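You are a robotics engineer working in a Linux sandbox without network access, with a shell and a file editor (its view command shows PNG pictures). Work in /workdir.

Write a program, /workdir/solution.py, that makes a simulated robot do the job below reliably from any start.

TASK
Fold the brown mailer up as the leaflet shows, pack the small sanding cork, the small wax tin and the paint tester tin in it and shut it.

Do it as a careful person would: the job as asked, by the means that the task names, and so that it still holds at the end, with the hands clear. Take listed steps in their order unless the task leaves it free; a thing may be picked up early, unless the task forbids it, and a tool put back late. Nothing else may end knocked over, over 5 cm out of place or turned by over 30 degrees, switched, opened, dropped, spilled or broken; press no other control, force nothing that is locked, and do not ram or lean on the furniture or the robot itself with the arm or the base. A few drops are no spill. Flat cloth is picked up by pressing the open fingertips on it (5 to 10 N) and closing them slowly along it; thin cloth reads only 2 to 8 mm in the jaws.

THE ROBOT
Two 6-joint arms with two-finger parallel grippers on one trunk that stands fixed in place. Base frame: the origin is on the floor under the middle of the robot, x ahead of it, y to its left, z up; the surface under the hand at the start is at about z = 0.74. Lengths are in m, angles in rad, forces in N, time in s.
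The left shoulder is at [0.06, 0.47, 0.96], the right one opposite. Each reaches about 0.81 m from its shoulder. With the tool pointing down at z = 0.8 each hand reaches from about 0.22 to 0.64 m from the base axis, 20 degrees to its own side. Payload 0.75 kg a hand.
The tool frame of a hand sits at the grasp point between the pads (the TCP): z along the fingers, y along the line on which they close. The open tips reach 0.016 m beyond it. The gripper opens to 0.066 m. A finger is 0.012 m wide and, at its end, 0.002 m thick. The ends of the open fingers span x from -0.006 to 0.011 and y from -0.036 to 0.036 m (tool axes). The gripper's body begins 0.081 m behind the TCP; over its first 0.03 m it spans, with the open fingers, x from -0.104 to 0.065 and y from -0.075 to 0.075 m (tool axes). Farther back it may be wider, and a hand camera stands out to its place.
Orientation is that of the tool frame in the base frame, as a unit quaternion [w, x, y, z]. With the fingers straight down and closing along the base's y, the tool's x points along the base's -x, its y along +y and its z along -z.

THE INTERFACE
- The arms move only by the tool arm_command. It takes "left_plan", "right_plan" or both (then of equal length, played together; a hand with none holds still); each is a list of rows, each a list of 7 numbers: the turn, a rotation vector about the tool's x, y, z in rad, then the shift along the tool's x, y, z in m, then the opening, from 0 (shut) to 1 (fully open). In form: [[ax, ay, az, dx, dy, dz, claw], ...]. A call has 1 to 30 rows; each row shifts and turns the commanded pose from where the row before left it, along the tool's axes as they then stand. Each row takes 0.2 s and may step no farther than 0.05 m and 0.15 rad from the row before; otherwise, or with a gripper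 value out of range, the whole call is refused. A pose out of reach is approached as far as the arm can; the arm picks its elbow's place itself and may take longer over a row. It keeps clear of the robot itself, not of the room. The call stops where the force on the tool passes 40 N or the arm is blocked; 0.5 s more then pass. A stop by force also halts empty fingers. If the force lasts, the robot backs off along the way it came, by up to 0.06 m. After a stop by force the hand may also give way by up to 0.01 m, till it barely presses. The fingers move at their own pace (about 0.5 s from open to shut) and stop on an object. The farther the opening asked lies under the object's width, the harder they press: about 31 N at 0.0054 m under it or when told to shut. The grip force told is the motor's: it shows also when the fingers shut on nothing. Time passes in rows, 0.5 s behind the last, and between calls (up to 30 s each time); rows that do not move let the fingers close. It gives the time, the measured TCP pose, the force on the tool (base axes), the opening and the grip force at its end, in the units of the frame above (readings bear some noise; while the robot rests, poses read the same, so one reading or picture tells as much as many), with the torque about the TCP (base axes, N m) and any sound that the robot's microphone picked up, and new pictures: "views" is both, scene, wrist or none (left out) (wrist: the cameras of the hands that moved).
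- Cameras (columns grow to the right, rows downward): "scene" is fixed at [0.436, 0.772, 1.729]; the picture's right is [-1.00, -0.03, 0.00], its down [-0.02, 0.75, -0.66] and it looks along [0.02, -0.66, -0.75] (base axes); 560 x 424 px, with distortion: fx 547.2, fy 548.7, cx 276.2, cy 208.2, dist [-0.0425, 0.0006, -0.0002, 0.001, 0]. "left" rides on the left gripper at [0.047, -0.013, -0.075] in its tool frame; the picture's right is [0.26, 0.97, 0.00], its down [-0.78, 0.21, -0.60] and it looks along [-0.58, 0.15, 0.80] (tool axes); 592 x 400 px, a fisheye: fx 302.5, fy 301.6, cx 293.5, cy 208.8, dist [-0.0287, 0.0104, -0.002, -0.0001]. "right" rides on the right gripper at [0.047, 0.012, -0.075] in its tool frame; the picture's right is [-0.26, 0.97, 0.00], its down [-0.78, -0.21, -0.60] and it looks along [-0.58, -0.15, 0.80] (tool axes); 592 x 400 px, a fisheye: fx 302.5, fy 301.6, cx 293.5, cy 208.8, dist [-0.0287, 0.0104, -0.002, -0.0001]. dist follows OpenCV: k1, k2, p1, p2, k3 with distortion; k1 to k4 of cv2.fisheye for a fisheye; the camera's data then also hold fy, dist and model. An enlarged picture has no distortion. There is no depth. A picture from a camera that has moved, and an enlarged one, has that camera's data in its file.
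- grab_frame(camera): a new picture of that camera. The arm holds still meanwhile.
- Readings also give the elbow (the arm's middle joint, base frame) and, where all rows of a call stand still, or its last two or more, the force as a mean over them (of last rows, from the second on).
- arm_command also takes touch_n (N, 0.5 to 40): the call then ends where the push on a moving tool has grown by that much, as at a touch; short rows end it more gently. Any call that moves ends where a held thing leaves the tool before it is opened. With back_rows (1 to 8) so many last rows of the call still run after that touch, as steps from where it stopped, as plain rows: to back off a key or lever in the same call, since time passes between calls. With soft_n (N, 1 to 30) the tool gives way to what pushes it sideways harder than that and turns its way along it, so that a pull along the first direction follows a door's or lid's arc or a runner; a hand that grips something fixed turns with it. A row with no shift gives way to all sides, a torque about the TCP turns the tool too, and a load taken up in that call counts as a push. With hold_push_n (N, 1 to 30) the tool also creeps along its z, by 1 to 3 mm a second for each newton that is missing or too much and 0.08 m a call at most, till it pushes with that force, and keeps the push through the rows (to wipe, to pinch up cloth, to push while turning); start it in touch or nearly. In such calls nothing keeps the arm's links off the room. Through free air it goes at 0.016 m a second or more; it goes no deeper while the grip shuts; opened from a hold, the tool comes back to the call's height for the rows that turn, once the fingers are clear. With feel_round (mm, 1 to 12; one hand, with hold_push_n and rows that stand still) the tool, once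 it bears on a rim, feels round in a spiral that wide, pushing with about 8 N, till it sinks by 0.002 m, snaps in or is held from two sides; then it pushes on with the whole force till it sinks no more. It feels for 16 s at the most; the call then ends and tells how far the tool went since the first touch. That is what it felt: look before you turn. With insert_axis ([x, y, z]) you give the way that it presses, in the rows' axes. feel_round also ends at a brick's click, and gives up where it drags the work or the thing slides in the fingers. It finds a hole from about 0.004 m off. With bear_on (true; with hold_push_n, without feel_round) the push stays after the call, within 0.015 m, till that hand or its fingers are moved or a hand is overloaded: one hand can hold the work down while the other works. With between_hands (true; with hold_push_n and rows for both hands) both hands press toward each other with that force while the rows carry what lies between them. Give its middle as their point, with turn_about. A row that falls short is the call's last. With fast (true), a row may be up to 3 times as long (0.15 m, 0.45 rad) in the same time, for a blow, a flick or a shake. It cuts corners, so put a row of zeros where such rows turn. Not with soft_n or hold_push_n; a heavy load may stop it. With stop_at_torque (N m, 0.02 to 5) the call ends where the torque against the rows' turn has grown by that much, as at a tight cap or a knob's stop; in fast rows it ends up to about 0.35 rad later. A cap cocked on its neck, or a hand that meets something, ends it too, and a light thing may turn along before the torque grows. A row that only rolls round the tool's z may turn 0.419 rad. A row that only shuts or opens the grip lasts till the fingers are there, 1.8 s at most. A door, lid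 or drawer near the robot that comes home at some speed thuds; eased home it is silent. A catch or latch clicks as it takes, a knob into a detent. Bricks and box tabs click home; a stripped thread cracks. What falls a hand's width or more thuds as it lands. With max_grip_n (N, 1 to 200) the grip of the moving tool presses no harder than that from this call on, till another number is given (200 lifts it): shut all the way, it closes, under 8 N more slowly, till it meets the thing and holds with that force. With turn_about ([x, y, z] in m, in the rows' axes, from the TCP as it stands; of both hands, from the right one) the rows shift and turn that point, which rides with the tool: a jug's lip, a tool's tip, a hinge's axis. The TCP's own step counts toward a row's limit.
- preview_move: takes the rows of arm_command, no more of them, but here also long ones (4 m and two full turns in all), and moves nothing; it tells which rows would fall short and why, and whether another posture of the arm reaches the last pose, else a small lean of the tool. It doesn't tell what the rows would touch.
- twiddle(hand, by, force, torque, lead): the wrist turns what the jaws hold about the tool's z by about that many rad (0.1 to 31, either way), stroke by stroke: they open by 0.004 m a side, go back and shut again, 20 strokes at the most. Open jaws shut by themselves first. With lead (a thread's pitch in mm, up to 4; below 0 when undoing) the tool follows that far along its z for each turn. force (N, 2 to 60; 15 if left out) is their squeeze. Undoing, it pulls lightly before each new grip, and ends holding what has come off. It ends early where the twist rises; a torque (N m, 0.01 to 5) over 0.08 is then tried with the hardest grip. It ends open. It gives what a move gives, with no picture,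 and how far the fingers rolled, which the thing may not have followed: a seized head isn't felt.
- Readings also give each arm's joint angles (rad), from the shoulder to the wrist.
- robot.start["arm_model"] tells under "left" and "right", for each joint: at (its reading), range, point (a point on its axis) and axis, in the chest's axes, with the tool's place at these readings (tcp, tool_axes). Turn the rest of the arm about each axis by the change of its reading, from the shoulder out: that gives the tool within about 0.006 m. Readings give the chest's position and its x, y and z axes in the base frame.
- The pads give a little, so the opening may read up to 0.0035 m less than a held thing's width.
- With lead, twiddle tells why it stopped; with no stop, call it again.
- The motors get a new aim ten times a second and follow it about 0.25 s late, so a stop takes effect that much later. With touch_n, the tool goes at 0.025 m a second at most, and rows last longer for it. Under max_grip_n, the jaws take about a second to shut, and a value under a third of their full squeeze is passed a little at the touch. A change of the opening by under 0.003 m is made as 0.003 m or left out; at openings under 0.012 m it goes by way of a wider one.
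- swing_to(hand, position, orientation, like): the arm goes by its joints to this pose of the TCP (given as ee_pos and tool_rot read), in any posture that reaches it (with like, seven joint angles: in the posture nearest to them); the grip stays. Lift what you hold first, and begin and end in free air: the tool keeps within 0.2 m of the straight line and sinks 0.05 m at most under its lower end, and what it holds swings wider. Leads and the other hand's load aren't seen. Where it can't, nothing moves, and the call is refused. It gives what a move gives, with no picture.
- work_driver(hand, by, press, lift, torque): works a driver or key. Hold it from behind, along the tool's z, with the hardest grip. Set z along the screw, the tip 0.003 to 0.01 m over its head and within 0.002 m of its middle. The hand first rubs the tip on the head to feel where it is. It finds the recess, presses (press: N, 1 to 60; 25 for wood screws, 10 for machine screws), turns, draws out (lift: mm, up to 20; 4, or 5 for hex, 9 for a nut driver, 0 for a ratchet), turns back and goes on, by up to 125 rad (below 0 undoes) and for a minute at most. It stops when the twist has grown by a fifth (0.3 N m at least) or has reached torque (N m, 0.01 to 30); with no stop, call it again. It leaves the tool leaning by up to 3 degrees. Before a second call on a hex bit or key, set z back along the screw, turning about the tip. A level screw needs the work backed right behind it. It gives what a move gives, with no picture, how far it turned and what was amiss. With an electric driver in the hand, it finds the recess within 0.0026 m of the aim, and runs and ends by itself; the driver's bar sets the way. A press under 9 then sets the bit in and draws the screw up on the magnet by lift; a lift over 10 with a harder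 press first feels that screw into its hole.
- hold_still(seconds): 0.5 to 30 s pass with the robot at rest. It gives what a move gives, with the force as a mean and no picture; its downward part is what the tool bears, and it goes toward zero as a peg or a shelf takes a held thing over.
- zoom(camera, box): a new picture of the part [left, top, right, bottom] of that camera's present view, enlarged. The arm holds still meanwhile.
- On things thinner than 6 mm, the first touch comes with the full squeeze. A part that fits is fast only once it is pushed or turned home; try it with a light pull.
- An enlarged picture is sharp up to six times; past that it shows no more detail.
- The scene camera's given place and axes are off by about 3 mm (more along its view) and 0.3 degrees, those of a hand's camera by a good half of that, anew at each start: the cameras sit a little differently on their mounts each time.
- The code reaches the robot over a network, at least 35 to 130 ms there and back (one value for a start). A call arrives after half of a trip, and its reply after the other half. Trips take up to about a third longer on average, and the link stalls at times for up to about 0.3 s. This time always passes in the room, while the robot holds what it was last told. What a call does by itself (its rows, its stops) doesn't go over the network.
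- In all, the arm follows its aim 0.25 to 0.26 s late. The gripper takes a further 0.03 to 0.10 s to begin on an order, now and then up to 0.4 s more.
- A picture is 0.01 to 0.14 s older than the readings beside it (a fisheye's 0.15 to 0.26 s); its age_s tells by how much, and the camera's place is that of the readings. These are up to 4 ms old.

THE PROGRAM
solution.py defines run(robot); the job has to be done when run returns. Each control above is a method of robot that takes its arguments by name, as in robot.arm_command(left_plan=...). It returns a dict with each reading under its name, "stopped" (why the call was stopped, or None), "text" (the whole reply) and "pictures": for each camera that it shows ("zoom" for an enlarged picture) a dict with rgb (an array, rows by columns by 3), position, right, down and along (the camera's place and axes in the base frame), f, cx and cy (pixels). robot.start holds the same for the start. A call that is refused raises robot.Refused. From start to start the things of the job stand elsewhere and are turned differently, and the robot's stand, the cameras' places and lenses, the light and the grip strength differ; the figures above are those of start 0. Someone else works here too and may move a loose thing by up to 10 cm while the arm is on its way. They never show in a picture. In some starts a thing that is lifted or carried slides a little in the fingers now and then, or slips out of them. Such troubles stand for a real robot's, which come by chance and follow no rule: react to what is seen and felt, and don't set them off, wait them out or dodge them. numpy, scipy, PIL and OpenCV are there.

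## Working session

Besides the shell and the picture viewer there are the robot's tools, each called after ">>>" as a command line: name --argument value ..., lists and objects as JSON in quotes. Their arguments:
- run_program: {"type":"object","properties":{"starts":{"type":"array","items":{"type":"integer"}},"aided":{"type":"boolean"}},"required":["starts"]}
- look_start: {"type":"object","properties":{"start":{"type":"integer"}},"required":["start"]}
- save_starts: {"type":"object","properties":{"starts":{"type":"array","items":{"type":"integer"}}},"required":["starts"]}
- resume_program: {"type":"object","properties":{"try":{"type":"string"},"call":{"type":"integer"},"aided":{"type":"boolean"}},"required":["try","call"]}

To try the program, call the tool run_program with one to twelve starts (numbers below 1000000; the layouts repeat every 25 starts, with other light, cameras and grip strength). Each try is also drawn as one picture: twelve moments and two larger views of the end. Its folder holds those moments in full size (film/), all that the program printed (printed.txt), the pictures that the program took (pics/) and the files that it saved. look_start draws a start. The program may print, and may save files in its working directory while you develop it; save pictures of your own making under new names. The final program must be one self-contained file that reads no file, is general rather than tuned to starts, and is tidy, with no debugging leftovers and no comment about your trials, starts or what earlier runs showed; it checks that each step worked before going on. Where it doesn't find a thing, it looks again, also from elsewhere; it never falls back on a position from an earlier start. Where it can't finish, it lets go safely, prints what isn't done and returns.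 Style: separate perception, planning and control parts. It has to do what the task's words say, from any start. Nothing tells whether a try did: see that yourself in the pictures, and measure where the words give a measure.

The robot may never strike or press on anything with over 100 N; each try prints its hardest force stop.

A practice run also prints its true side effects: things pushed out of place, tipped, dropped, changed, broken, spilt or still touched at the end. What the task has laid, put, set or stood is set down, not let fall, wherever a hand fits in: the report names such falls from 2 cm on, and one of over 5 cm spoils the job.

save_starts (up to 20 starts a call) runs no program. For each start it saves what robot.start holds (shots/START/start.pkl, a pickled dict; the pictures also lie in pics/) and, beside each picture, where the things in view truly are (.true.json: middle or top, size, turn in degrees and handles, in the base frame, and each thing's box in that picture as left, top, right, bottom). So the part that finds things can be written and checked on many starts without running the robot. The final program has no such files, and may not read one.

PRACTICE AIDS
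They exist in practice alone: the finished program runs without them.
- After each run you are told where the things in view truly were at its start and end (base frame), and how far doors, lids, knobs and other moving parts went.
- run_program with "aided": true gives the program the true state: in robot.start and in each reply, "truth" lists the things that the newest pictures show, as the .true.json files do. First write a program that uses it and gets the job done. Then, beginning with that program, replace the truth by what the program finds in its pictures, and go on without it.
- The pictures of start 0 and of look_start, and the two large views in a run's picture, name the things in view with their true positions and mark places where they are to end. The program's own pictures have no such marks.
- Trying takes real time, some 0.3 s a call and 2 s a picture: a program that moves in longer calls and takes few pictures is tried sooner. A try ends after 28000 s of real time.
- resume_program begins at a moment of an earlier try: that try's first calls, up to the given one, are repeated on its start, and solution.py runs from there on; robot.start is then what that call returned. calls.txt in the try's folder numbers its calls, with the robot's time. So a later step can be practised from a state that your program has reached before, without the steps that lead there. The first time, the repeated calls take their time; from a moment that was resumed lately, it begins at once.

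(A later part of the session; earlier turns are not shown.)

```bash
cd /workdir; cat src/d_plan.py
```

```text
# ======================================================================================
# Planning. Strokes are lists of steps for the left hand in the mailer's frame; the right hand
# mirrors them. `end` is BACK or FRONT.
# ======================================================================================

WIDE = 62.0
SKIN = CARD / 2 + 1.0  # from the middle of the card to the middle of a fingertip that touches it
NEAR_BENCH = on_table(305, 0, 0)  # where both hands can work on the mailer while its lid lies flat
BENCH = on_table(428, 0, 0)  # and once the lid is up
SIDE_BENCH = {side: on_table(425, -33 * side, 0) for side in SIDES}
PACKING_BENCH = on_table(420, 42, 0)  # where the left hand reaches down into the box
NIP_FORCE = 7.0
TABLE_EDGE = 285.0  # from here on there is table under a fingertip


def hand(point, tilt, roll, opening=0.0, jaw=0):
    """The step that puts a fingertip (`jaw` +1 or -1), or the middle between both, at `point`.

    The hand leans outward by `tilt`. At `roll` 0 the jaw +1 lies toward the lid and the hand's camera
    outward; at 90 that jaw lies outward and the camera toward the front.
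    """
    upright = np.array([[0, 1.0, 0], [1, 0, 0], [0, 0, -1]])
    R = turn(EX, -tilt) @ turn(EZ, roll) @ upright
    return Step(pose(R, point - R @ (TIP + jaw * (opening / 2 + 1) * EY)), opening)


def pinch(folds, name, point, toward, face=1, opening=0.0, jaw=0):
    """Jaws round a panel, the fingertips at its `point` and pointing `toward` a heading, both as it lay flat.

    With `face` 1 the jaw +1 is on the panel's outside. With a `jaw` given, that one touches the panel.
    """
    z, y = np.array([cosd(toward), sind(toward), 0]), -face * EZ
    R = np.stack([np.cross(y, z), y, z], 1)
    touching = TIP + jaw * max(opening - CARD, 0) / 2 * EY
    return Step(Mailer(None, folds).placement(name) @ pose(R, [*point, CARD / 2] - R @ touching), opening)


def backed_off(step, distance):
    return step.moved(-distance * step.pose[:3, 2])


# ---- looking


def aimed(tips, target, roll):
    """Open jaws at `tips`, with the hand's camera looking past them at `target` (base frame)."""
    ray = unit(np.subtract(target, tips))
    R = turn(EZ, heading(ray) + 90) @ hand(np.zeros(3), np.degrees(np.arccos(-ray[2])), roll).pose[:3, :3] @ turn(EY, 26)
    return Step(pose(R, tips - R @ TIP), FULL_OPENING)


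LOOKOUTS = [step.placed(BENCH) for step in (hand(np.array([-35, 205, 175]), 19, 0, FULL_OPENING),
                                            aimed(np.array([-110, 135, 190]), (0, 15, 55), 0),
                                            hand(np.array([25, 240, 240]), 19, -10, FULL_OPENING))]
ASIDE = hand(np.array([-70, 340, 200]), 19, 0, FULL_OPENING).placed(BENCH)


def calibration_views(side, frame, extra_height):
    """Looks at the blank from postures that differ in every joint."""
    target = apply(frame, [50, 0, 0]) * [1, side, 1]
    origin = np.array([0, max(target[1] * 0.7, -70), TABLE_Z + extra_height])
    views = (((430, 230, 100), 0), ((440, 120, 130), -85), ((370, 30, 150), -40), ((290, 60, 140), 30), ((330, 190, 110), 85))
    steps = [aimed(origin + tips, target, roll).mirrored(side) for tips, roll in views]
    return [step for step in steps if reaches(side, [step, step])]


def looking_down(side, point, height=170.0):
    way = (shoulder(side) - point) * [1, 1, 0]
    tips = point + height * (unit(way) * np.interp(np.linalg.norm(way), [300, 700], [0.18, 1.15]) + EZ)
    return aimed(tips * [1, side, 1], point * [1, side, 1], 0).mirrored(side)


def close_view(point, blocks):
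    """A list with the side and the step from which a hand best sees a point on the table; it may be empty."""
    sides = sorted(SIDES, key=lambda side: -side * (point[1] + 100))
    views = [(side, looking_down(side, point, height)) for height in (125, 170, 230) for side in sides]
    return [(side, step) for side, step in views
            if reaches(side, [step, step]) and hand_gap(step, blocks + FIXED_BLOCKS) > 15][:1]


def search_views(near, blocks):
    """Sides and steps from which the hands see all of the table in reach; the nearest first."""
    aims = [(side, np.array([x, y, TABLE_Z])) for side, x, y in (
        (LEFT, 440, 100), (LEFT, 480, 240), (LEFT, 320, 200), (LEFT, 560, -120), (LEFT, 360, 400), (LEFT, 440, 440),
        (RIGHT, 280, -120), (RIGHT, 600, 40), (RIGHT, 480, -80), (RIGHT, 420, -280))]
    aims.sort(key=lambda aim: np.linalg.norm(aim[1] - near) - 100 * aim[0])
    return [(side, step) for side, point in aims if hand_gap(step := looking_down(side, point), blocks) > 15]


# ---- holding and moving the mailer


def floor_hold():
    return hand([-16, 56, 0], 53, 0, 36).resting_at(CARD).pushing(-20 * EZ)


def flap_hold():
    return hand([0, 140, 0], 45, 0, 60).resting_at(CARD).pushing(-14 * EZ)


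def rim_hold(force=15.0):
    """One fingertip on top of a finished side wall; the other, against its outside, keeps it out of the way of the lid."""
    return hand([0, HALF_WIDTH - 6, WALL + CARD], 68, 90, 15, -1).pushing([0, -force / 4, -force])


def front_hold(folds):
    """A grip on the front wall: as it is taken, and with the wall set upright."""
    leaning, upright = (pinch({"front": wall}, "front", (-88, 35), -32, -1) for wall in (folds["front"], 89.5))
    return upright.placed_like(leaning), upright


def back_ear_hold(folds):
    """A grip on a back ear that keeps the back wall from leaning out under the lid's weight."""
    ear = "back ear", LEFT
    return [flap_held(folds | {"back": wall}, ear, folds[ear]) for wall in (folds["back"], 86)]


def is_near(frame, target, way=15.0, angle=5.0):
    change = inverse(target) @ frame
    return np.hypot(*change[:2, 3]) < way and abs(heading(change[:3, 0])) < angle


def dragging(side, name, frames):
    """Steps (base frame) in which a hand presses on the middle of a flat panel and takes it along; or None."""
    middle = np.array([*(PANELS[name].polygon.min(0) + PANELS[name].polygon.max(0)) / 2, CARD])
    points, halfway = np.array([apply(frame, middle) for frame in frames]), frames[len(frames) // 2]
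    if points[:, 0].min() < TABLE_EDGE:
        return None
    pushes = 3 * unit(np.diff(points, axis=0, prepend=points[:1])) - 6 * EZ
    to_shoulder = heading(apply(inverse(halfway), shoulder(side)) - middle) - 90 * side
    for tilt, swing in ((28, 15), (45, 45), (8, 20), (45, 15), (45, -15)):
        step = hand(np.zeros(3), tilt, 0, 20).mirrored(side).placed(pose(turn(EZ, to_shoulder - side * swing), middle))
        steps = [step.resting_at(CARD).placed(frame).pushing(push) for frame, push in zip(frames, pushes)]
        whole = [backed_off(steps[0], 80)] + steps + [backed_off(steps[-1], 80)]
        if reaches(side, whole) and min(hand_gap(s, [STAND]) for s in whole) > 8:
            return steps
    return None


def drag(mailer, target):
    """For each hand that takes part, steps (base frame) that drag the mailer toward `target`; and where it gets to.

    It takes two hands, far apart, to turn it; while much of the turn is left, they keep it farther from the robot.
    """
    level = [name for name, T in zip(PANELS, mailer.placements())
             if T[2, 2] > cosd(6) and np.ptp(PANELS[name].polygon, axis=0).prod() > 5000]
    start, change = place_of(mailer.frame), place_of(target) - place_of(mailer.frame)
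    change[2] = wrap(change[2])

    def course(way, turning):
        whole = change + np.interp((1 - turning) * abs(change[2]), [10, 60], [0, 65]) * EX
        return [on_table(*start + s * whole * [way, way, turning]) for s in np.linspace(0, 1, 7)]

    for frames in (course(*shares) for shares in ((1, 1), (1, 0.6), (0.7, 0.7), (0.7, 0.35), (0.4, 0.3))):
        ways = [[way for name in level if (way := dragging(side, name, frames))] for side in SIDES]
        options = [(abs(apart - 260) - min(gap, 60), {LEFT: left, RIGHT: right}) for left, right in product(*ways)
                   if (apart := np.linalg.norm(left[0].lowest - right[0].lowest)) > 200
                   and (gap := min(map(arms_gap, left, right))) > 25]
        if options:
            return min(options, key=lambda option: option[0])[1], frames[-1]
    frames = course(1, 0)
    for side, name in product(SIDES, level):
        if way := dragging(side, name, frames):
            return {side: way}, frames[-1]
    raise Trouble("the mailer lies out of reach")


def reaches(side, steps):
    """Whether an arm can go through these steps (base frame) without a twirl of its wrist."""
    joints = [solve_arm(side, blend(a.pose, b.pose, s), 0.03) for a, b in zip(steps, steps[1:]) for s in (0, 0.33, 0.67, 1)]
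    return all(q is not None and q[4] > 0.2 for q in joints) and np.abs(np.diff(joints, axis=0)).max() < 1.5


# ---- lifting flaps off the table


def at_edge(point, tilt=5.0):
    return hand(point, tilt, 90, WIDE, 1)


def nip_arc(start, radius, top):
    """A fingertip that presses against a flap's cut edge carries it up by friction."""
    return [at_edge(start + radius * np.array([0, cosd(a) - 1, sind(a)]), 5 - a / 4)
            .pushing([0, -NIP_FORCE * cosd(a), -NIP_FORCE * sind(a)]) for a in np.linspace(0, top, 5)[1:]]


# ---- front and back wall


def ear_held_low(end, wall, ear=50.0, opening=0.0):
    name = EAR_AT[end], LEFT
    return pinch({WALL_AT[end]: wall, name: ear}, name, (end * 92, 94), -118 if end == BACK else -70, 1, opening, 1)


def under_ear(end):
    """The outer jaw slides under a raised ear as a wedge, and the jaws shut on it."""
    slide = [hand([end * u, v, z], 58, 90, WIDE, 1) for u, v, z in ((82, 146, 12), (82, 141, 3), (84, 124, 3), (90, 102, 5))]
    return slide + [ear_held_low(end, 0, 45, WIDE)] + [ear_held_low(end, 0, 50, w) for w in (50, 40, 30, 20, 10, 0, 0)]


def wall_raised(end, angles):
    return [ear_held_low(end, a, np.interp(a, [0, 60, 80], [50, 40, 30] if end == BACK else [50, 48, 48])) for a in angles]


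def wall_led(end, wall, ear=None):
    """A grip on an ear by which its wall can be bent right over: the ear is turned so that the hand stays aloft."""
    name = EAR_AT[end], LEFT
    if ear is None:
        ear = np.interp(wall, [60, 80, 105, 135], [25, 12, -15, -20])
    toward = -128 if end == BACK else np.interp(wall, [30, 70], [-56, -52])
    return pinch({WALL_AT[end]: wall, name: ear}, name, (end * 90, 106), toward, -end)


def wall_gripped(end, wall, ear):
    return wall_led(end, wall, max(ear, 50 - wall)).placed_like(wall_led(end, wall, ear))


def wall_overbent(end, mailer):
    """Steps (base frame) in which the right hand bends a wall over, and steps that bring it back and onto the bench."""
    halfway = on_table(380, 0, 12) if end == BACK else shifted(BENCH, 12 * EX)

    def led(frame, *angles):
        return wall_led(end, *angles).mirrored(RIGHT).placed(frame)

    over = [led(blend(mailer.frame, halfway, np.interp(angle, [60, 120], [0, 1])), angle)
            for angle in np.linspace(mailer.folds[WALL_AT[end]], 146, 11)[1:]]
    back = [led(halfway, *angles) for angles in ((130,), (118,), (105,), (94, -10), (84, -4))]
    return over, back + [led(BENCH, 84, 2 * end)]


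# ---- ears, wings and tuck flap


class Flap(NamedTuple):
    """How a free flap is gripped to turn it, and how the jaws come at it to crimp its crease."""

    grip: tuple
    toward: tuple  # at the start, the middle and the end of the turn
    face: int
    crimp_toward: float = 0.0
    crimp_radius: float = 0.0
    crimp_force: float = 0.0


FLAPS = {
    ("back ear", LEFT): Flap((85, 111), (-135, -144, -136), 1, -120, 24, 1.5),
    ("front ear", LEFT): Flap((-88, 108), (-16,) * 3, -1, -53, 24, 1.5),
    ("wing", LEFT): Flap((167, 106), (-150,) * 3, 1, -120, 34, 2.5),
    "tuck": Flap((246, 57), (-105,) * 3, -1),
}


def flap_held(folds, name, angle):
    flap = FLAPS[name]
    return pinch(folds | {name: angle}, name, flap.grip, np.interp(angle, [0, 55, 120], flap.toward), flap.face)


def propped(folds, share=1.0):
    """The folds with the front and back wall set nearly upright, or a share of the way there."""
    return folds | {wall: folds[wall] + share * max(84 - folds[wall], 0) for wall in WALL_AT.values()}


def flap_turned(folds, name, low, top):
    return [flap_held(propped(folds, s), name, low + s * (top - low)) for s in np.linspace(0, 1, 7)]


def crimp(folds, name):
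    """One jaw sweeps a flap round from behind; then both press it down on the panel that bears it."""
    panel, flap = PANELS[name], FLAPS[name]
    foot, radius = panel.hinge + flap.grip[0] * EX, flap.crimp_radius

    def sweep(angle):
        height = radius * sind(angle) - SKIN * cosd(angle)
        opening = height + np.interp(angle, [102, 125], [10, 2.3])
        point = foot + (radius * cosd(angle) + SKIN * sind(angle)) * panel.outward
        step = pinch({}, "floor", point[:2], flap.crimp_toward, flap.face, opening).moved((height - opening / 2 - 1) * EZ)
        push = -flap.crimp_force * np.clip((angle - folds[name]) / 50, 0, 1) * panel.outward
        upright, leaning = (step.pushing(push).placed(Mailer(None, propped(folds, share)).placement(panel.parent))
                            for share in (1, np.interp(angle, [102, 140], [0, 1])))
        return upright.placed_like(leaning).pushing(upright.push)

    return [sweep(angle) for angle in (*np.linspace(min(folds[name] - 30, 60), 102, 5), 122, 140, 157, 172)]


# ---- side walls


def on_inner(outer, top, inner):
    """Where (v, z) a fingertip touches the outside of the inner wall."""
    mailer = Mailer(None, {("outer", LEFT): outer, ("top", LEFT): top, ("inner", LEFT): inner})
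    return apply(mailer.placement(("inner", LEFT)), [0, INNER_V + 20, -1])[1:]


def side_lift(mailer, side):
    """How high the free edge of a side stands."""
    return apply(mailer.placement(("inner", side)), [0, side * INNER_END_V, 0])[2]


def side_raised():
    """The outer jaw slides under the inner wall, raises the side and lays the inner wall level."""

    def outer_jaw(place, lean):
        point = np.array([-15.0, *place])
        return hand(point, 58 - lean / 3, 90, WIDE, 1).placed(turn_about(point, EY, -lean))

    slide = [outer_jaw(place, 0) for place in ((222, 12), (217, 3), (195, 3), (172, 4))]
    return slide + [outer_jaw(on_inner(*folds), folds[0] / 9) for folds in (
        (10, 12, 12), (30, 10, 10), (50, 10, 10), (70, 12, 12), (90, 16, 14), (91, 32, 18), (91, 48, 22), (91, 62, 26))]


def astride(place, tilt, opening, jaw):
    """The jaws on either side of a side wall, with the inner (+1) or outer (-1) fingertip at `place` (v, z)."""
    point = np.array([-18.0, *place])
    return hand(point, tilt, -90, opening, jaw).placed(turn_about(point, EY, -7))


def side_pinched(height, opening):
    return astride((HALF_WIDTH + SKIN, height), 0, opening, -1)


def side_rolled(folds):
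    """Strokes in which the jaws stand a side up, tip its inner wall into the box and go down wide on either side of it.

    A side that is curled already is stood up by the outer jaw, any other by the inner one.
    """
    if folds["top", LEFT] + folds["inner", LEFT] > 72:
        tipping = [astride((v, 41), 24, WIDE, -1) for v in (155, 130, 112)]
        closing = [astride((103, 43), 21, 52, -1), astride((95, 45), 16, 40, -1)]
    else:
        tipping = [astride(on_inner(*angles), 12, WIDE, 1)
                   for angles in ((40, 15, 5), (65, 25, 10), (88, 40, 20), (88, 62, 28), (86, 72, 40))]
        closing = [astride(on_inner(88, 72, 40), 12, opening, 1) for opening in (50, 40)]
    sinking = [astride((HALF_WIDTH + SKIN + 1, z), tilt, opening, -1)
               for z, tilt, opening in ((48, 10, 29), (42, 6, 26), (34, 2, 26), (24, 0, 30), (18, 0, 33), (10, 0, 35))]
    return tipping, closing, sinking[:2], sinking[2:]


def side_gathered():
    return [side_pinched(10, opening) for opening in (29, 23, 17, 9.6)]


def side_rubbed():
    """The jaws close lightly and rub the inner wall down, so that its tabs sink into their slots."""
    return [side_pinched(15, 9.6)] * 4 + [side_pinched(2, 9.6)]


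def side_eased():
    return [side_pinched(height, 14) for height in (10, 15, 15)]


def side_released():
    return [side_pinched(15, 10).opened(22), astride((85, 76), 14, 0, 1).opened(22)]


# ---- lid


def lid_led(lid, tuck, reach=30.0):
    """One fingertip on the outside of the lid and one on that of the tuck flap, `reach` from their crease."""
    mailer = Mailer(None, {"back": 90, "lid": lid, "tuck": tuck})
    on_lid = apply(mailer.placement("lid"), [TUCK_U - 20, 0, -0.5])
    on_tuck = apply(mailer.placement("tuck"), [TUCK_U + reach, 0, -0.5])
    lean = np.interp(lid, [0, 60], [62, 9])
    y = unit(on_lid - on_tuck)
    z = cosd(lean) * np.cross(EY, y) - sind(lean) * EY
    R = np.stack([np.cross(y, z), y, z], 1)
    return Step(pose(R, (on_lid + on_tuck) / 2 - R @ (TIP + 5 * EX)), np.linalg.norm(on_lid - on_tuck))


def lid_pressed(lid, opening=0.0):
    point = apply(Mailer(None, {"back": 90, "lid": lid}).placement("lid"), [TUCK_U - 18, 0, -1])
    return hand(point, 11, 0, opening, 1)


def lid_tucked(lid, tuck):
    """Brings the lid down while it curls the tuck flap in, until that is behind the front wall."""
    stages = [(20, 58), (32, 78), (42, 98), (50, 114), (62, 116), (68, 112, 26), (73, 108, 22)]
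    return ([lid_led(lid, tuck - 10, 25)] + [lid_led(max(a, lid), max(b, tuck), *reach) for a, b, *reach in stages]
            + [lid_led(74, 60, 20), lid_pressed(76, 20)])


# ---- things


class Berth(NamedTuple):
    """Where a thing is set down in the box, how the hand leans meanwhile, and how far it is then pushed outward."""

    u: float
    v: float
    yaw: float
    tilt: float
    outward: float


BERTHS = {CORK: Berth(2, -28, 0, 16, 24), WAX: Berth(-14, 24, 0, 5, 26), PAINT: Berth(23, 8, -20, 27, 0)}
PARKING_YAW = 60.0
PARKING = [on_table(x, y, PARKING_YAW) for x in range(330, 451, 20) for y in range(400, 526, 25)]
HANDOVER = [on_table(x, y, 40) for x in range(320, 421, 25) for y in range(20, 146, 25)]
LOW_CARRY, HIGH_CARRY = 38.0, 80.0
REACHING_LEANS = [(0, 0), (-15, 0), (-30, 0), (-42, 0), (-47, 1), (-47, -1)]


def at_thing(yaw, tilt, askew=0):
    """Jaws round a thing, in its frame. The hand leans back from the heading `yaw` by `tilt`, and to one side if `askew`."""
    R = turn(EZ, yaw + 14 * askew) @ turn(EX, -13 * askew) @ turn(EY, -tilt) @ turn(EX, 180)
    return Step(pose(R, -R @ TIP), 0.0).resting_at(6 + 3 * abs(askew))


def thing_block(thing, place):
    return block(place, (-thing.length / 2, -thing.width / 2, 0), (thing.length / 2, thing.width / 2, thing.height))


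def in_the_way(place):
    """Whether a thing lies where the blank or the hands will pass while the mailer is folded."""
    return place[1, 3] < 370


def in_the_box(place, mailer):
    return np.all(np.abs(apply(inverse(mailer.frame), place[:3, 3])) < [HALF_DEPTH, HALF_WIDTH, WALL / 2])


def grasps(thing, place, side, leans, blocks):
    """The ways for a hand to take a thing, best first, as steps in the thing's frame."""
    options = []
    for tilt, askew in leans:
        for yaw in range(0, 360, 15 if thing.is_round else 180):
            grasp = at_thing(yaw, tilt, askew)
            step = grasp.placed(place).opened(FULL_OPENING)
            if reaches(side, [hovering(step), step, step.moved(LOW_CARRY * EZ)]):
                twist = abs(wrap(heading(step.pose[:3, 0]) - PARKING_YAW))
                crowding = max(10 - hand_gap(step, blocks + [STAND]), 0)
                options.append((abs(tilt) / 15 + 3 * abs(askew) + twist / 500 + crowding, grasp))
    return [grasp for _, grasp in sorted(options, key=lambda option: option[0])]


def hovering(step):
    return backed_off(step, 65).opened(FULL_OPENING)


def transfer(thing, place, side, spots, blocks):
    """Steps (base frame) that take a thing from its place to the first of the `spots` that will do; or None."""
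    for grasp in grasps(thing, place, side, REACHING_LEANS, blocks):
        start = grasp.placed(place)
        for spot in spots:
            ends = [grasp.placed(spot @ pose(turn(EZ, yaw))) for yaw in range(0, 360, 45 if thing.is_round else 180)]
            for end in sorted(ends, key=lambda step: -step.pose[:3, 1] @ start.pose[:3, 1]):
                steps = [start, start.moved(LOW_CARRY * EZ), end.moved(LOW_CARRY * EZ), end]
                if hand_gap(end.opened(FULL_OPENING), blocks + [STAND]) > 5 and reaches(side, steps):
                    return steps
    return None


def stowing(thing, place, frame, blocks):
    """Steps (base frame) in which the left hand takes a thing from its place to its berth in the box; or None."""
    berth = BERTHS[thing]
    end = at_thing(berth.yaw, berth.tilt).moved([berth.u, berth.v, CARD])
    beside = end.moved([-15 - berth.u, 155 - berth.v, 0])
    lift, way = HIGH_CARRY, [end.moved([-20 * sind(berth.tilt), 0, HIGH_CARRY]), end]
    if apply(inverse(frame), place[:3, 3])[1] > 155:
        lift, way = LOW_CARRY, [beside.moved(LOW_CARRY * EZ), beside.moved(HIGH_CARRY * EZ)] + way
    for grasp in grasps(thing, place, LEFT, [(berth.tilt, 0)], blocks):
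        steps = [grasp.placed(place), grasp.placed(place).moved(lift * EZ)] + [step.placed(frame) for step in way]
        if reaches(LEFT, steps):
            return steps
    return None


def pushed_out(step, berth):
    """The inner finger pushes a thing toward the side wall, while the hand leans away from that wall."""
    sign = np.sign(berth.v)
    inner_tip = apply(step.pose, TIP) - sign * step.opening / 2 * EY
    return step.placed(turn_about(inner_tip, EX, sign * berth.outward * 0.75)).moved(sign * berth.outward * EY)
```

```bash
cd /workdir; cat src/b_model.py; cat src/e_control.py
```

```text
# ======================================================================================
# The mailer. Its frame lies on the table under the middle of the floor panel:
# x (u) runs toward the lid, y (v) to the left, z up. Panels are given as they lie flat.
# ======================================================================================

CARD = 2.7
HALF_DEPTH, HALF_WIDTH, WALL = 54.0, 88.3, 58.0
EAR_END_V, INNER_V, INNER_END_V = 133.7, 153.2, 207.7
LID_U, TUCK_U = 112.0, 216.0


class Panel:
    """A stiff panel on a crease. `creased` lists the polygon's sides that are creases, not cuts."""

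    def __init__(self, parent, hinge, outward, polygon, creased):
        self.parent = parent
        self.hinge = np.array([*hinge, CARD / 2])
        self.outward = np.array([*outward, 0.0])
        self.axis = np.cross(self.outward, EZ)
        self.polygon = np.array(polygon, float)
        self.creased = [i % len(polygon) for i in creased]

    def turned(self, angle):
        return turn_about(self.hinge, self.axis, angle)


def _both_halves(half):
    return half + [(u, -v) for u, v in half[::-1]]


def _build_panels():
    panels = {
        "floor": Panel(None, (0, 0), (1, 0), _both_halves([(-54, 88.3), (54, 88.3)]), [0, 1, 2, 3]),
        "front": Panel("floor", (-HALF_DEPTH, 0), (-1, 0),
                       _both_halves([(-54, 85), (-112, 85), (-112, 10.5), (-104.5, 7.4), (-101.5, 0.1)]), [0, -2, -1]),
        "back": Panel("floor", (HALF_DEPTH, 0), (1, 0), _both_halves([(54, 85), (112, 85)]), [0, 1, 2, 3]),
        "lid": Panel("back", (LID_U, 0), (1, 0), _both_halves([(112, 77), (216, 77)]), [0, 1, 2, 3]),
        "tuck": Panel("lid", (TUCK_U, 0), (1, 0), _both_halves(
            [(216, 72.3), (246.7, 72.3), (254.4, 70.8), (260.8, 66.4), (265.2, 60), (266.7, 52.3)]), [-1]),
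    }
    ear = [(57, 85), (57, 129.7), (61, 133.7), (93.7, 133.7), (108.2, 109.3), (109.2, 85)]
    wing = [(114, 77), (116, 87.3), (122.3, 97.3), (130.7, 107), (143, 116.7), (158, 125.3), (191.7, 125.3), (208.5, 77)]
    inner = [(50.7, 153.2), (48, 207.7), (39, 207.7), (37, 210.7), (20, 210.7), (18, 207.7)]
    for s in SIDES:
        for name, parent, polygon, creased in (
            ("front ear", "front", [(-u, v) for u, v in ear], [-1]),
            ("back ear", "back", ear, [-1]),
            ("outer", "floor", [(-55, 88.3), (-55, 146.4), (55, 146.4), (55, 88.3)], [1, 3]),
            ("top", ("outer", s), [(-51, 146.4), (-51, 153.2), (51, 153.2), (51, 146.4)], [1, 3]),
            ("inner", ("top", s), [(-u, v) for u, v in inner] + inner[::-1], [-1]),
            ("wing", "lid", wing, [-1]),
        ):
            panels[name, s] = Panel(parent, (0, s * polygon[0][1]), (0, s), [(u, s * v) for u, v in polygon], creased)
    return panels


PANELS = _build_panels()
BACK, FRONT = 1, -1
WALL_AT = {BACK: "back", FRONT: "front"}
EAR_AT = {BACK: "back ear", FRONT: "front ear"}
ROLLED = {"outer": 89.6, "top": 82.0, "inner": 98.0, "front ear": 89.6, "back ear": 89.6}
SIDE_PANELS = ("outer", "top", "inner")

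# Creases that hang on each other are told apart by trying the shapes in which they can come to rest.
USUAL_FOLDS = [{(name, side): angle for name, angle in zip(SIDE_PANELS, angles)} for side in SIDES
               for angles in ((0, 5, 5), (25, 12, 6), (49, 30, 8), (51, 43, 69), (65, 47, 50), (82, 45, 55), (90, 82, 98))]
USUAL_FOLDS += [{"lid": lid, "tuck": tuck}
                for lid, tuck in ((0, 0), (0, 52), (15, 55), (30, 58), (45, 62), (60, 70), (75, 90), (85, 60), (90, 90))]


def label(name):
    return name if isinstance(name, str) else f"{NAME[name[1]]} {name[0]}"


def hangs_on(name, other):
    return name is not None and (name == other or hangs_on(PANELS[name].parent, other))


def as_left(name, side):
    """What a panel is to the left hand, if it is `name` to the hand on `side`."""
    return name if isinstance(name, str) else (name[0], name[1] * side)


def kept(angle, seconds=1.0):
    """About where a crease comes to rest after it has been held at `angle`."""
    return np.interp(seconds, [1, 6, 20], [0.52, 0.62, 0.655]) * (angle - 12.5)


class Mailer:
    """Where the mailer lies, how far each crease is folded, and which sides are locked by their tabs."""

    def __init__(self, frame, folds=None, locked=()):
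        self.frame, self.locked = frame, locked
        self.folds = {name: 0.0 for name in PANELS} | (folds or {}) | self.locked_folds()

    def at(self, frame):
        return Mailer(frame, self.folds, self.locked)

    def folded(self, folds):
        return Mailer(self.frame, self.folds | folds, self.locked)

    def differs(self, folds):
        return max((abs(angle - self.folds[name]) for name, angle in folds.items()), default=0.0)

    def is_rolled(self, side):
        """An outer wall stays upright only while its inner wall, which is hard to see, is down in the box."""
        return self.folds["outer", side] > (80 if self.folds["top", side] + self.folds["inner", side] > 150 else 86)

    def locked_folds(self):
        walls = {"front": 89.6, "back": 89.6} if len(self.locked) == 2 else {}
        return {"floor": 0.0} | walls | {(name, side): angle for side in self.locked for name, angle in ROLLED.items()}

    def free_folds(self):
        return {name: angle for name, angle in self.folds.items() if name not in self.locked_folds()}

    def folds_from(self, side):
        return {as_left(name, side): angle for name, angle in self.folds.items()}

    def placement(self, name):
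        """Takes a point of a panel from the flat blank to the mailer's frame."""
        panel = PANELS[name]
        if panel.parent is None:
            return np.eye(4)
        return self.placement(panel.parent) @ panel.turned(self.folds[name])

    def placements(self):
        """For each panel, the pose that takes its points from the flat blank to the base frame."""
        placed = {None: self.frame}
        for name, panel in PANELS.items():
            placed[name] = placed[panel.parent] @ panel.turned(self.folds[name]) if self.folds[name] else placed[panel.parent]
        return np.array([placed[name] for name in PANELS])


class Thing(NamedTuple):
    """A thing to pack. Its frame lies under its middle; the jaws close along its y, across `width`.

    Its top's colour, against the table's, is given by two ranges: of log(red / blue), and of how much
    log(red / green) exceeds a third of that.
    """

    name: str
    length: float
    width: float
    height: float
    is_round: bool
    brownness: tuple
    redness: tuple

    @property
    def radius(self):
        return self.width / 2 if self.is_round else np.hypot(self.length, self.width) / 2


CORK = Thing("sanding cork", 68.0, 44.0, 19.0, False, (0.47, 1.2), (0.01, 0.2))
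WAX = Thing("wax tin", 50.0, 50.0, 20.0, True, (-0.1, 0.3), (-0.12, -0.012))
PAINT = Thing("paint tester tin", 44.0, 44.0, 26.0, True, (0.4, 1.4), (-0.2, -0.005))
THINGS = (CORK, WAX, PAINT)


# ======================================================================================
# Control
# ======================================================================================


class Servo:
    """How far a command must lead the soft, sticky joints. A Kalman filter refines it in free air.

    The state: the error of the reckoned command pose, then for each joint a factor on its friction,
    a factor on its sag, and a drifting remainder.
    """

    FRICTION = np.array([2.0, 1.3, 3.0, 2.0, 4.0, 2.0]) / 1000
    FRICTION_PER_LEVER = np.array([0.0, 2.75, 1.3, 3.0, 3.0, 0.0]) / 1e5
    SAG_PER_LEVER = np.array([0.0, 4.35, 2.4, 8.0, 8.0, 0.0]) / 1e5
    STIFFNESS = np.array([70.0, 300.0, 250.0, 20.0, 100.0, 10.0]) * 1000  # N mm per rad
    NOISE = np.repeat([0.7, 0.004], 3)
    DRIFT = np.repeat([0.0, 0.0, 0.0, 0.0004], 6)

    def __init__(self, side, q):
        self.side = side
        self.factors = np.repeat([1.0, 1.0, 0.0], 6)
        self.covariance = np.diag(np.repeat([0.0, 0.2, 0.2, 0.001], 6) ** 2)
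        self.restart(q)

    def restart(self, q):
        """Takes the pose at `q` as a rough guess of the robot's present command."""
        self.aim, self.sense, self.strain = q, np.zeros(6), np.zeros(6)
        self.command = forward(self.side, q)
        self.anchor = self.command[:3, 3]
        self.covariance[:6], self.covariance[:, :6] = 0.0, 0.0
        self.covariance[:6, :6] = np.diag(np.repeat([6.0, 0.025], 3) ** 2)

    def _lead_terms(self):
        lever = jacobian(self.side, self.aim, [0, 0, -130])[2]
        friction = self.sense * (self.FRICTION + self.FRICTION_PER_LEVER * np.abs(lever))
        return np.hstack([np.diag(friction), np.diag(self.SAG_PER_LEVER * lever), np.eye(6)])

    def command_for(self, aim, push):
        strain = jacobian(self.side, aim)[:3].T @ push / self.STIFFNESS
        self.sense = np.clip(self.sense + (aim - self.aim + 0.15 * (strain - self.strain)) / 0.0006, -1, 1)
        self.aim, self.strain = aim, strain
        return forward(self.side, aim + self._lead_terms() @ self.factors + strain)

    def learn(self, q):
        """Takes in where the joints came to rest after a move through free air."""
        J = jacobian(self.side, q)
        spread = np.eye(6)
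        spread[:3, 3:] = np.cross(np.eye(3), apply(self.command, TIP) - self.anchor).T
        H = np.hstack([spread, -J @ self._lead_terms()])
        P = self.covariance + np.diag(self.DRIFT**2)
        S = H @ P @ H.T + np.diag(self.NOISE**2)
        surprise = J @ (q - self.aim)
        if surprise @ np.linalg.solve(S, surprise) > 60:
            self.covariance = P + np.diag((3 * self.DRIFT) ** 2)
            return
        gain = np.linalg.solve(S, H @ P).T
        change = gain @ surprise
        self.covariance = P - gain @ S @ gain.T
        self.factors += change[6:]
        self.command = shifted(nudge(change) @ shifted(self.command, -self.anchor), self.anchor)


class Arm:
    """One arm: its readings, its calibration and the step that it was last sent to."""

    def __init__(self, side, reply):
        self.side = side
        self.read(reply)
        self.linkage = Linkage(side, inverse(forward(side, self.q)) @ View.reported_frame(reply["pictures"][NAME[side]]))
        self.servo = Servo(side, self.q)
        self.opening, self.push = self.width, np.zeros(3)

    def read(self, reply):
        name, s = NAME[self.side], -self.side
        q = np.array(reply[name + "_joint angles"])[[0, 1, 3, 4, 5, 6]] * [s, 1, 1, s, 1, s]
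        missing = 1000 * np.array(reply[name + "_ee_pos"]) - forward(self.side, q)[:3, 3]
        self.q = q + np.linalg.pinv(jacobian(self.side, q, np.zeros(3))[:3]) @ missing
        self.width = 1000 * reply[name + "_width"]

    @property
    def pose(self):
        return self.linkage.tool(self.q)

    @property
    def goal(self):
        return Step(self.linkage.tool(self.servo.aim), self.opening, self.push)

    @property
    def spheres(self):
        return arm_spheres(self.linkage, self.q, self.width)

    @property
    def miss(self):
        """From where the fingertips were sent to where they are."""
        return apply(self.pose, TIP) - apply(self.goal.pose, TIP)

    def command_for(self, step):
        self.opening, self.push = step.opening, step.push
        return self.servo.command_for(self.linkage.joints(step.pose), step.push)

    def row_to(self, command):
        change = inverse(self.servo.command) @ command
        self.servo.command = command
        claw = np.clip(self.opening / FULL_OPENING, 0, 1)
        return [float(x) for x in (*rotvec(change[:3, :3]), *change[:3, 3] / 1000, claw)]

    def stopped(self):
        """A stop leaves the arm at rest where it is, under a command that has to be guessed anew."""
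        self.servo.restart(self.q)
        self.servo.command = self.servo.command_for(self.q, np.zeros(3))
        self.push = np.zeros(3)


def rows_between(A, B, speed, turn_speed=0.13):
    way = np.linalg.norm(apply(B, TIP) - apply(A, TIP))
    angle = np.linalg.norm(rotvec(A[:3, :3].T @ B[:3, :3]))
    return max(1, int(np.ceil(max(way / speed, angle / turn_speed))))


class Rig:
    """Moves the hands along true poses, given in the base frame."""

    def __init__(self, robot):
        self.robot = robot
        self.arms = {side: Arm(side, robot.start) for side in SIDES}
        self.clicks = 0
        self.scene = View(robot.start["pictures"]["scene"])
        self.whites = {}
        self.calibration = Calibration({side: arm.linkage for side, arm in self.arms.items()}, self.scene.frame)

    def calibrate(self, calibration):
        self.calibration, self.scene.frame = calibration, calibration.scene
        for side, arm in self.arms.items():
            arm.linkage = calibration.arms[side]

    def move(self, side, steps, speed=12.0, free=False, carrying=False):
        self.follow({side: steps}, speed, free, carrying)

    def follow(self, paths, speed=12.0, free=False, carrying=False):
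        """Takes each hand in `paths` straight from step to step, all in time; `speed` is in mm a row.

        `free` says that the hands touch nothing at the end.
        """
        dense = {side: [self.arms[side].goal] for side in paths}
        for steps in zip(*paths.values()):
            legs = [(dense[side][-1], step) for side, step in zip(paths, steps)]
            rows = max(rows_between(a.pose, b.pose, speed) for a, b in legs)
            for side, (a, b) in zip(paths, legs):
                dense[side] += [a.toward(b, (i + 1) / rows) for i in range(rows)]
        self._play({side: steps[1:] for side, steps in dense.items()}, free, carrying)

    def travel(self, side, step, blocks, carrying=False):
        """Takes a hand through free air to its step, round the `blocks` and the other arm."""
        arm, other = self.arms[side], self.arms[-side]
        if np.allclose(step.pose, arm.goal.pose, atol=1e-3) and step.opening == arm.opening:
            return
        room = Room(arm.linkage, max(step.opening, arm.width), blocks, other.spheres)
        way = room.way(arm.servo.aim, arm.linkage.joints(step.pose))
        self._play({side: [Step(arm.linkage.tool(q), step.opening) for q in way[1:]]}, True, carrying)

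    def wait(self, seconds):
        self._read(self.robot.hold_still(seconds=seconds))

    def hand_view(self, side):
        return self._view(self.robot.grab_frame(camera=NAME[side])["pictures"][NAME[side]], side, self.arms[side].q)

    def scene_view(self, point, radius):
        """The scene camera's view, enlarged to show what lies within `radius` of a point."""
        scene = self.scene
        half = radius * scene.focal / np.linalg.norm(point - scene.frame[:3, 3]) * [1, 0.75]
        corners = np.clip(scene.project(point) + [-half, half], 0, scene.rgb.shape[1::-1])
        reply = self.robot.zoom(camera="scene", box=[int(c) for c in corners.ravel()])
        return self._view(reply["pictures"]["zoom"], None, None)

    def _view(self, picture, side, q):
        spheres = {arm.side: arm.spheres for arm in self.arms.values()}
        view = View(picture, self.calibration.camera(side, q), self.whites.get(side), spheres, side, q)
        self.whites[side] = view.white
        return view

    def _play(self, paths, free, carrying):
        arms = [self.arms[side] for side in paths]
        for arm in arms:
            for step in paths[arm.side]:
                arm.linkage.joints(step.pose)
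        plans, step_of_row = {arm.side: [] for arm in arms}, []
        for number, steps in enumerate(zip(*paths.values())):
            aims = [arm.servo.aim for arm in arms]
            legs = [(arm.servo.command, arm.command_for(step)) for arm, step in zip(arms, steps)]
            swing = np.abs(np.subtract(aims, [arm.servo.aim for arm in arms])).max()
            rows = max(1 + int(swing / 0.25), *(rows_between(A, B, 45.0, 0.148) for A, B in legs))
            step_of_row += [number] * rows
            for arm, (A, B) in zip(arms, legs):
                plans[arm.side] += [arm.row_to(blend(A, B, (i + 1) / rows)) for i in range(rows)]
        for first in range(0, len(step_of_row), 30):
            reply = self.robot.arm_command(**{NAME[side] + "_plan": plan[first:first + 30] for side, plan in plans.items()})
            self._read(reply)
            why = reply["stopped"] or (re.search("from this posture|out of reach", reply["text"]) and "the arm could not follow")
            if why:
                rest = {side: [arm.goal] * (step_of_row[-1] + 1) for side, arm in self.arms.items()} | paths
                for arm in self.arms.values():
                    arm.stopped()
                # Card that slides through loose jaws is reported as a lost load, too.
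                if "left the tool" not in why or carrying:
                    raise Trouble(why)
                reached = step_of_row[first + int(re.search(r"row (\d+)", why)[1]) - 1]
                return self._play({side: steps[reached:] for side, steps in rest.items()}, False, carrying)
        if free:
            for arm in arms:
                arm.servo.learn(arm.q)

    def _read(self, reply):
        self.clicks += str(reply.get("heard")).count("click")
        for arm in self.arms.values():
            arm.read(reply)
```

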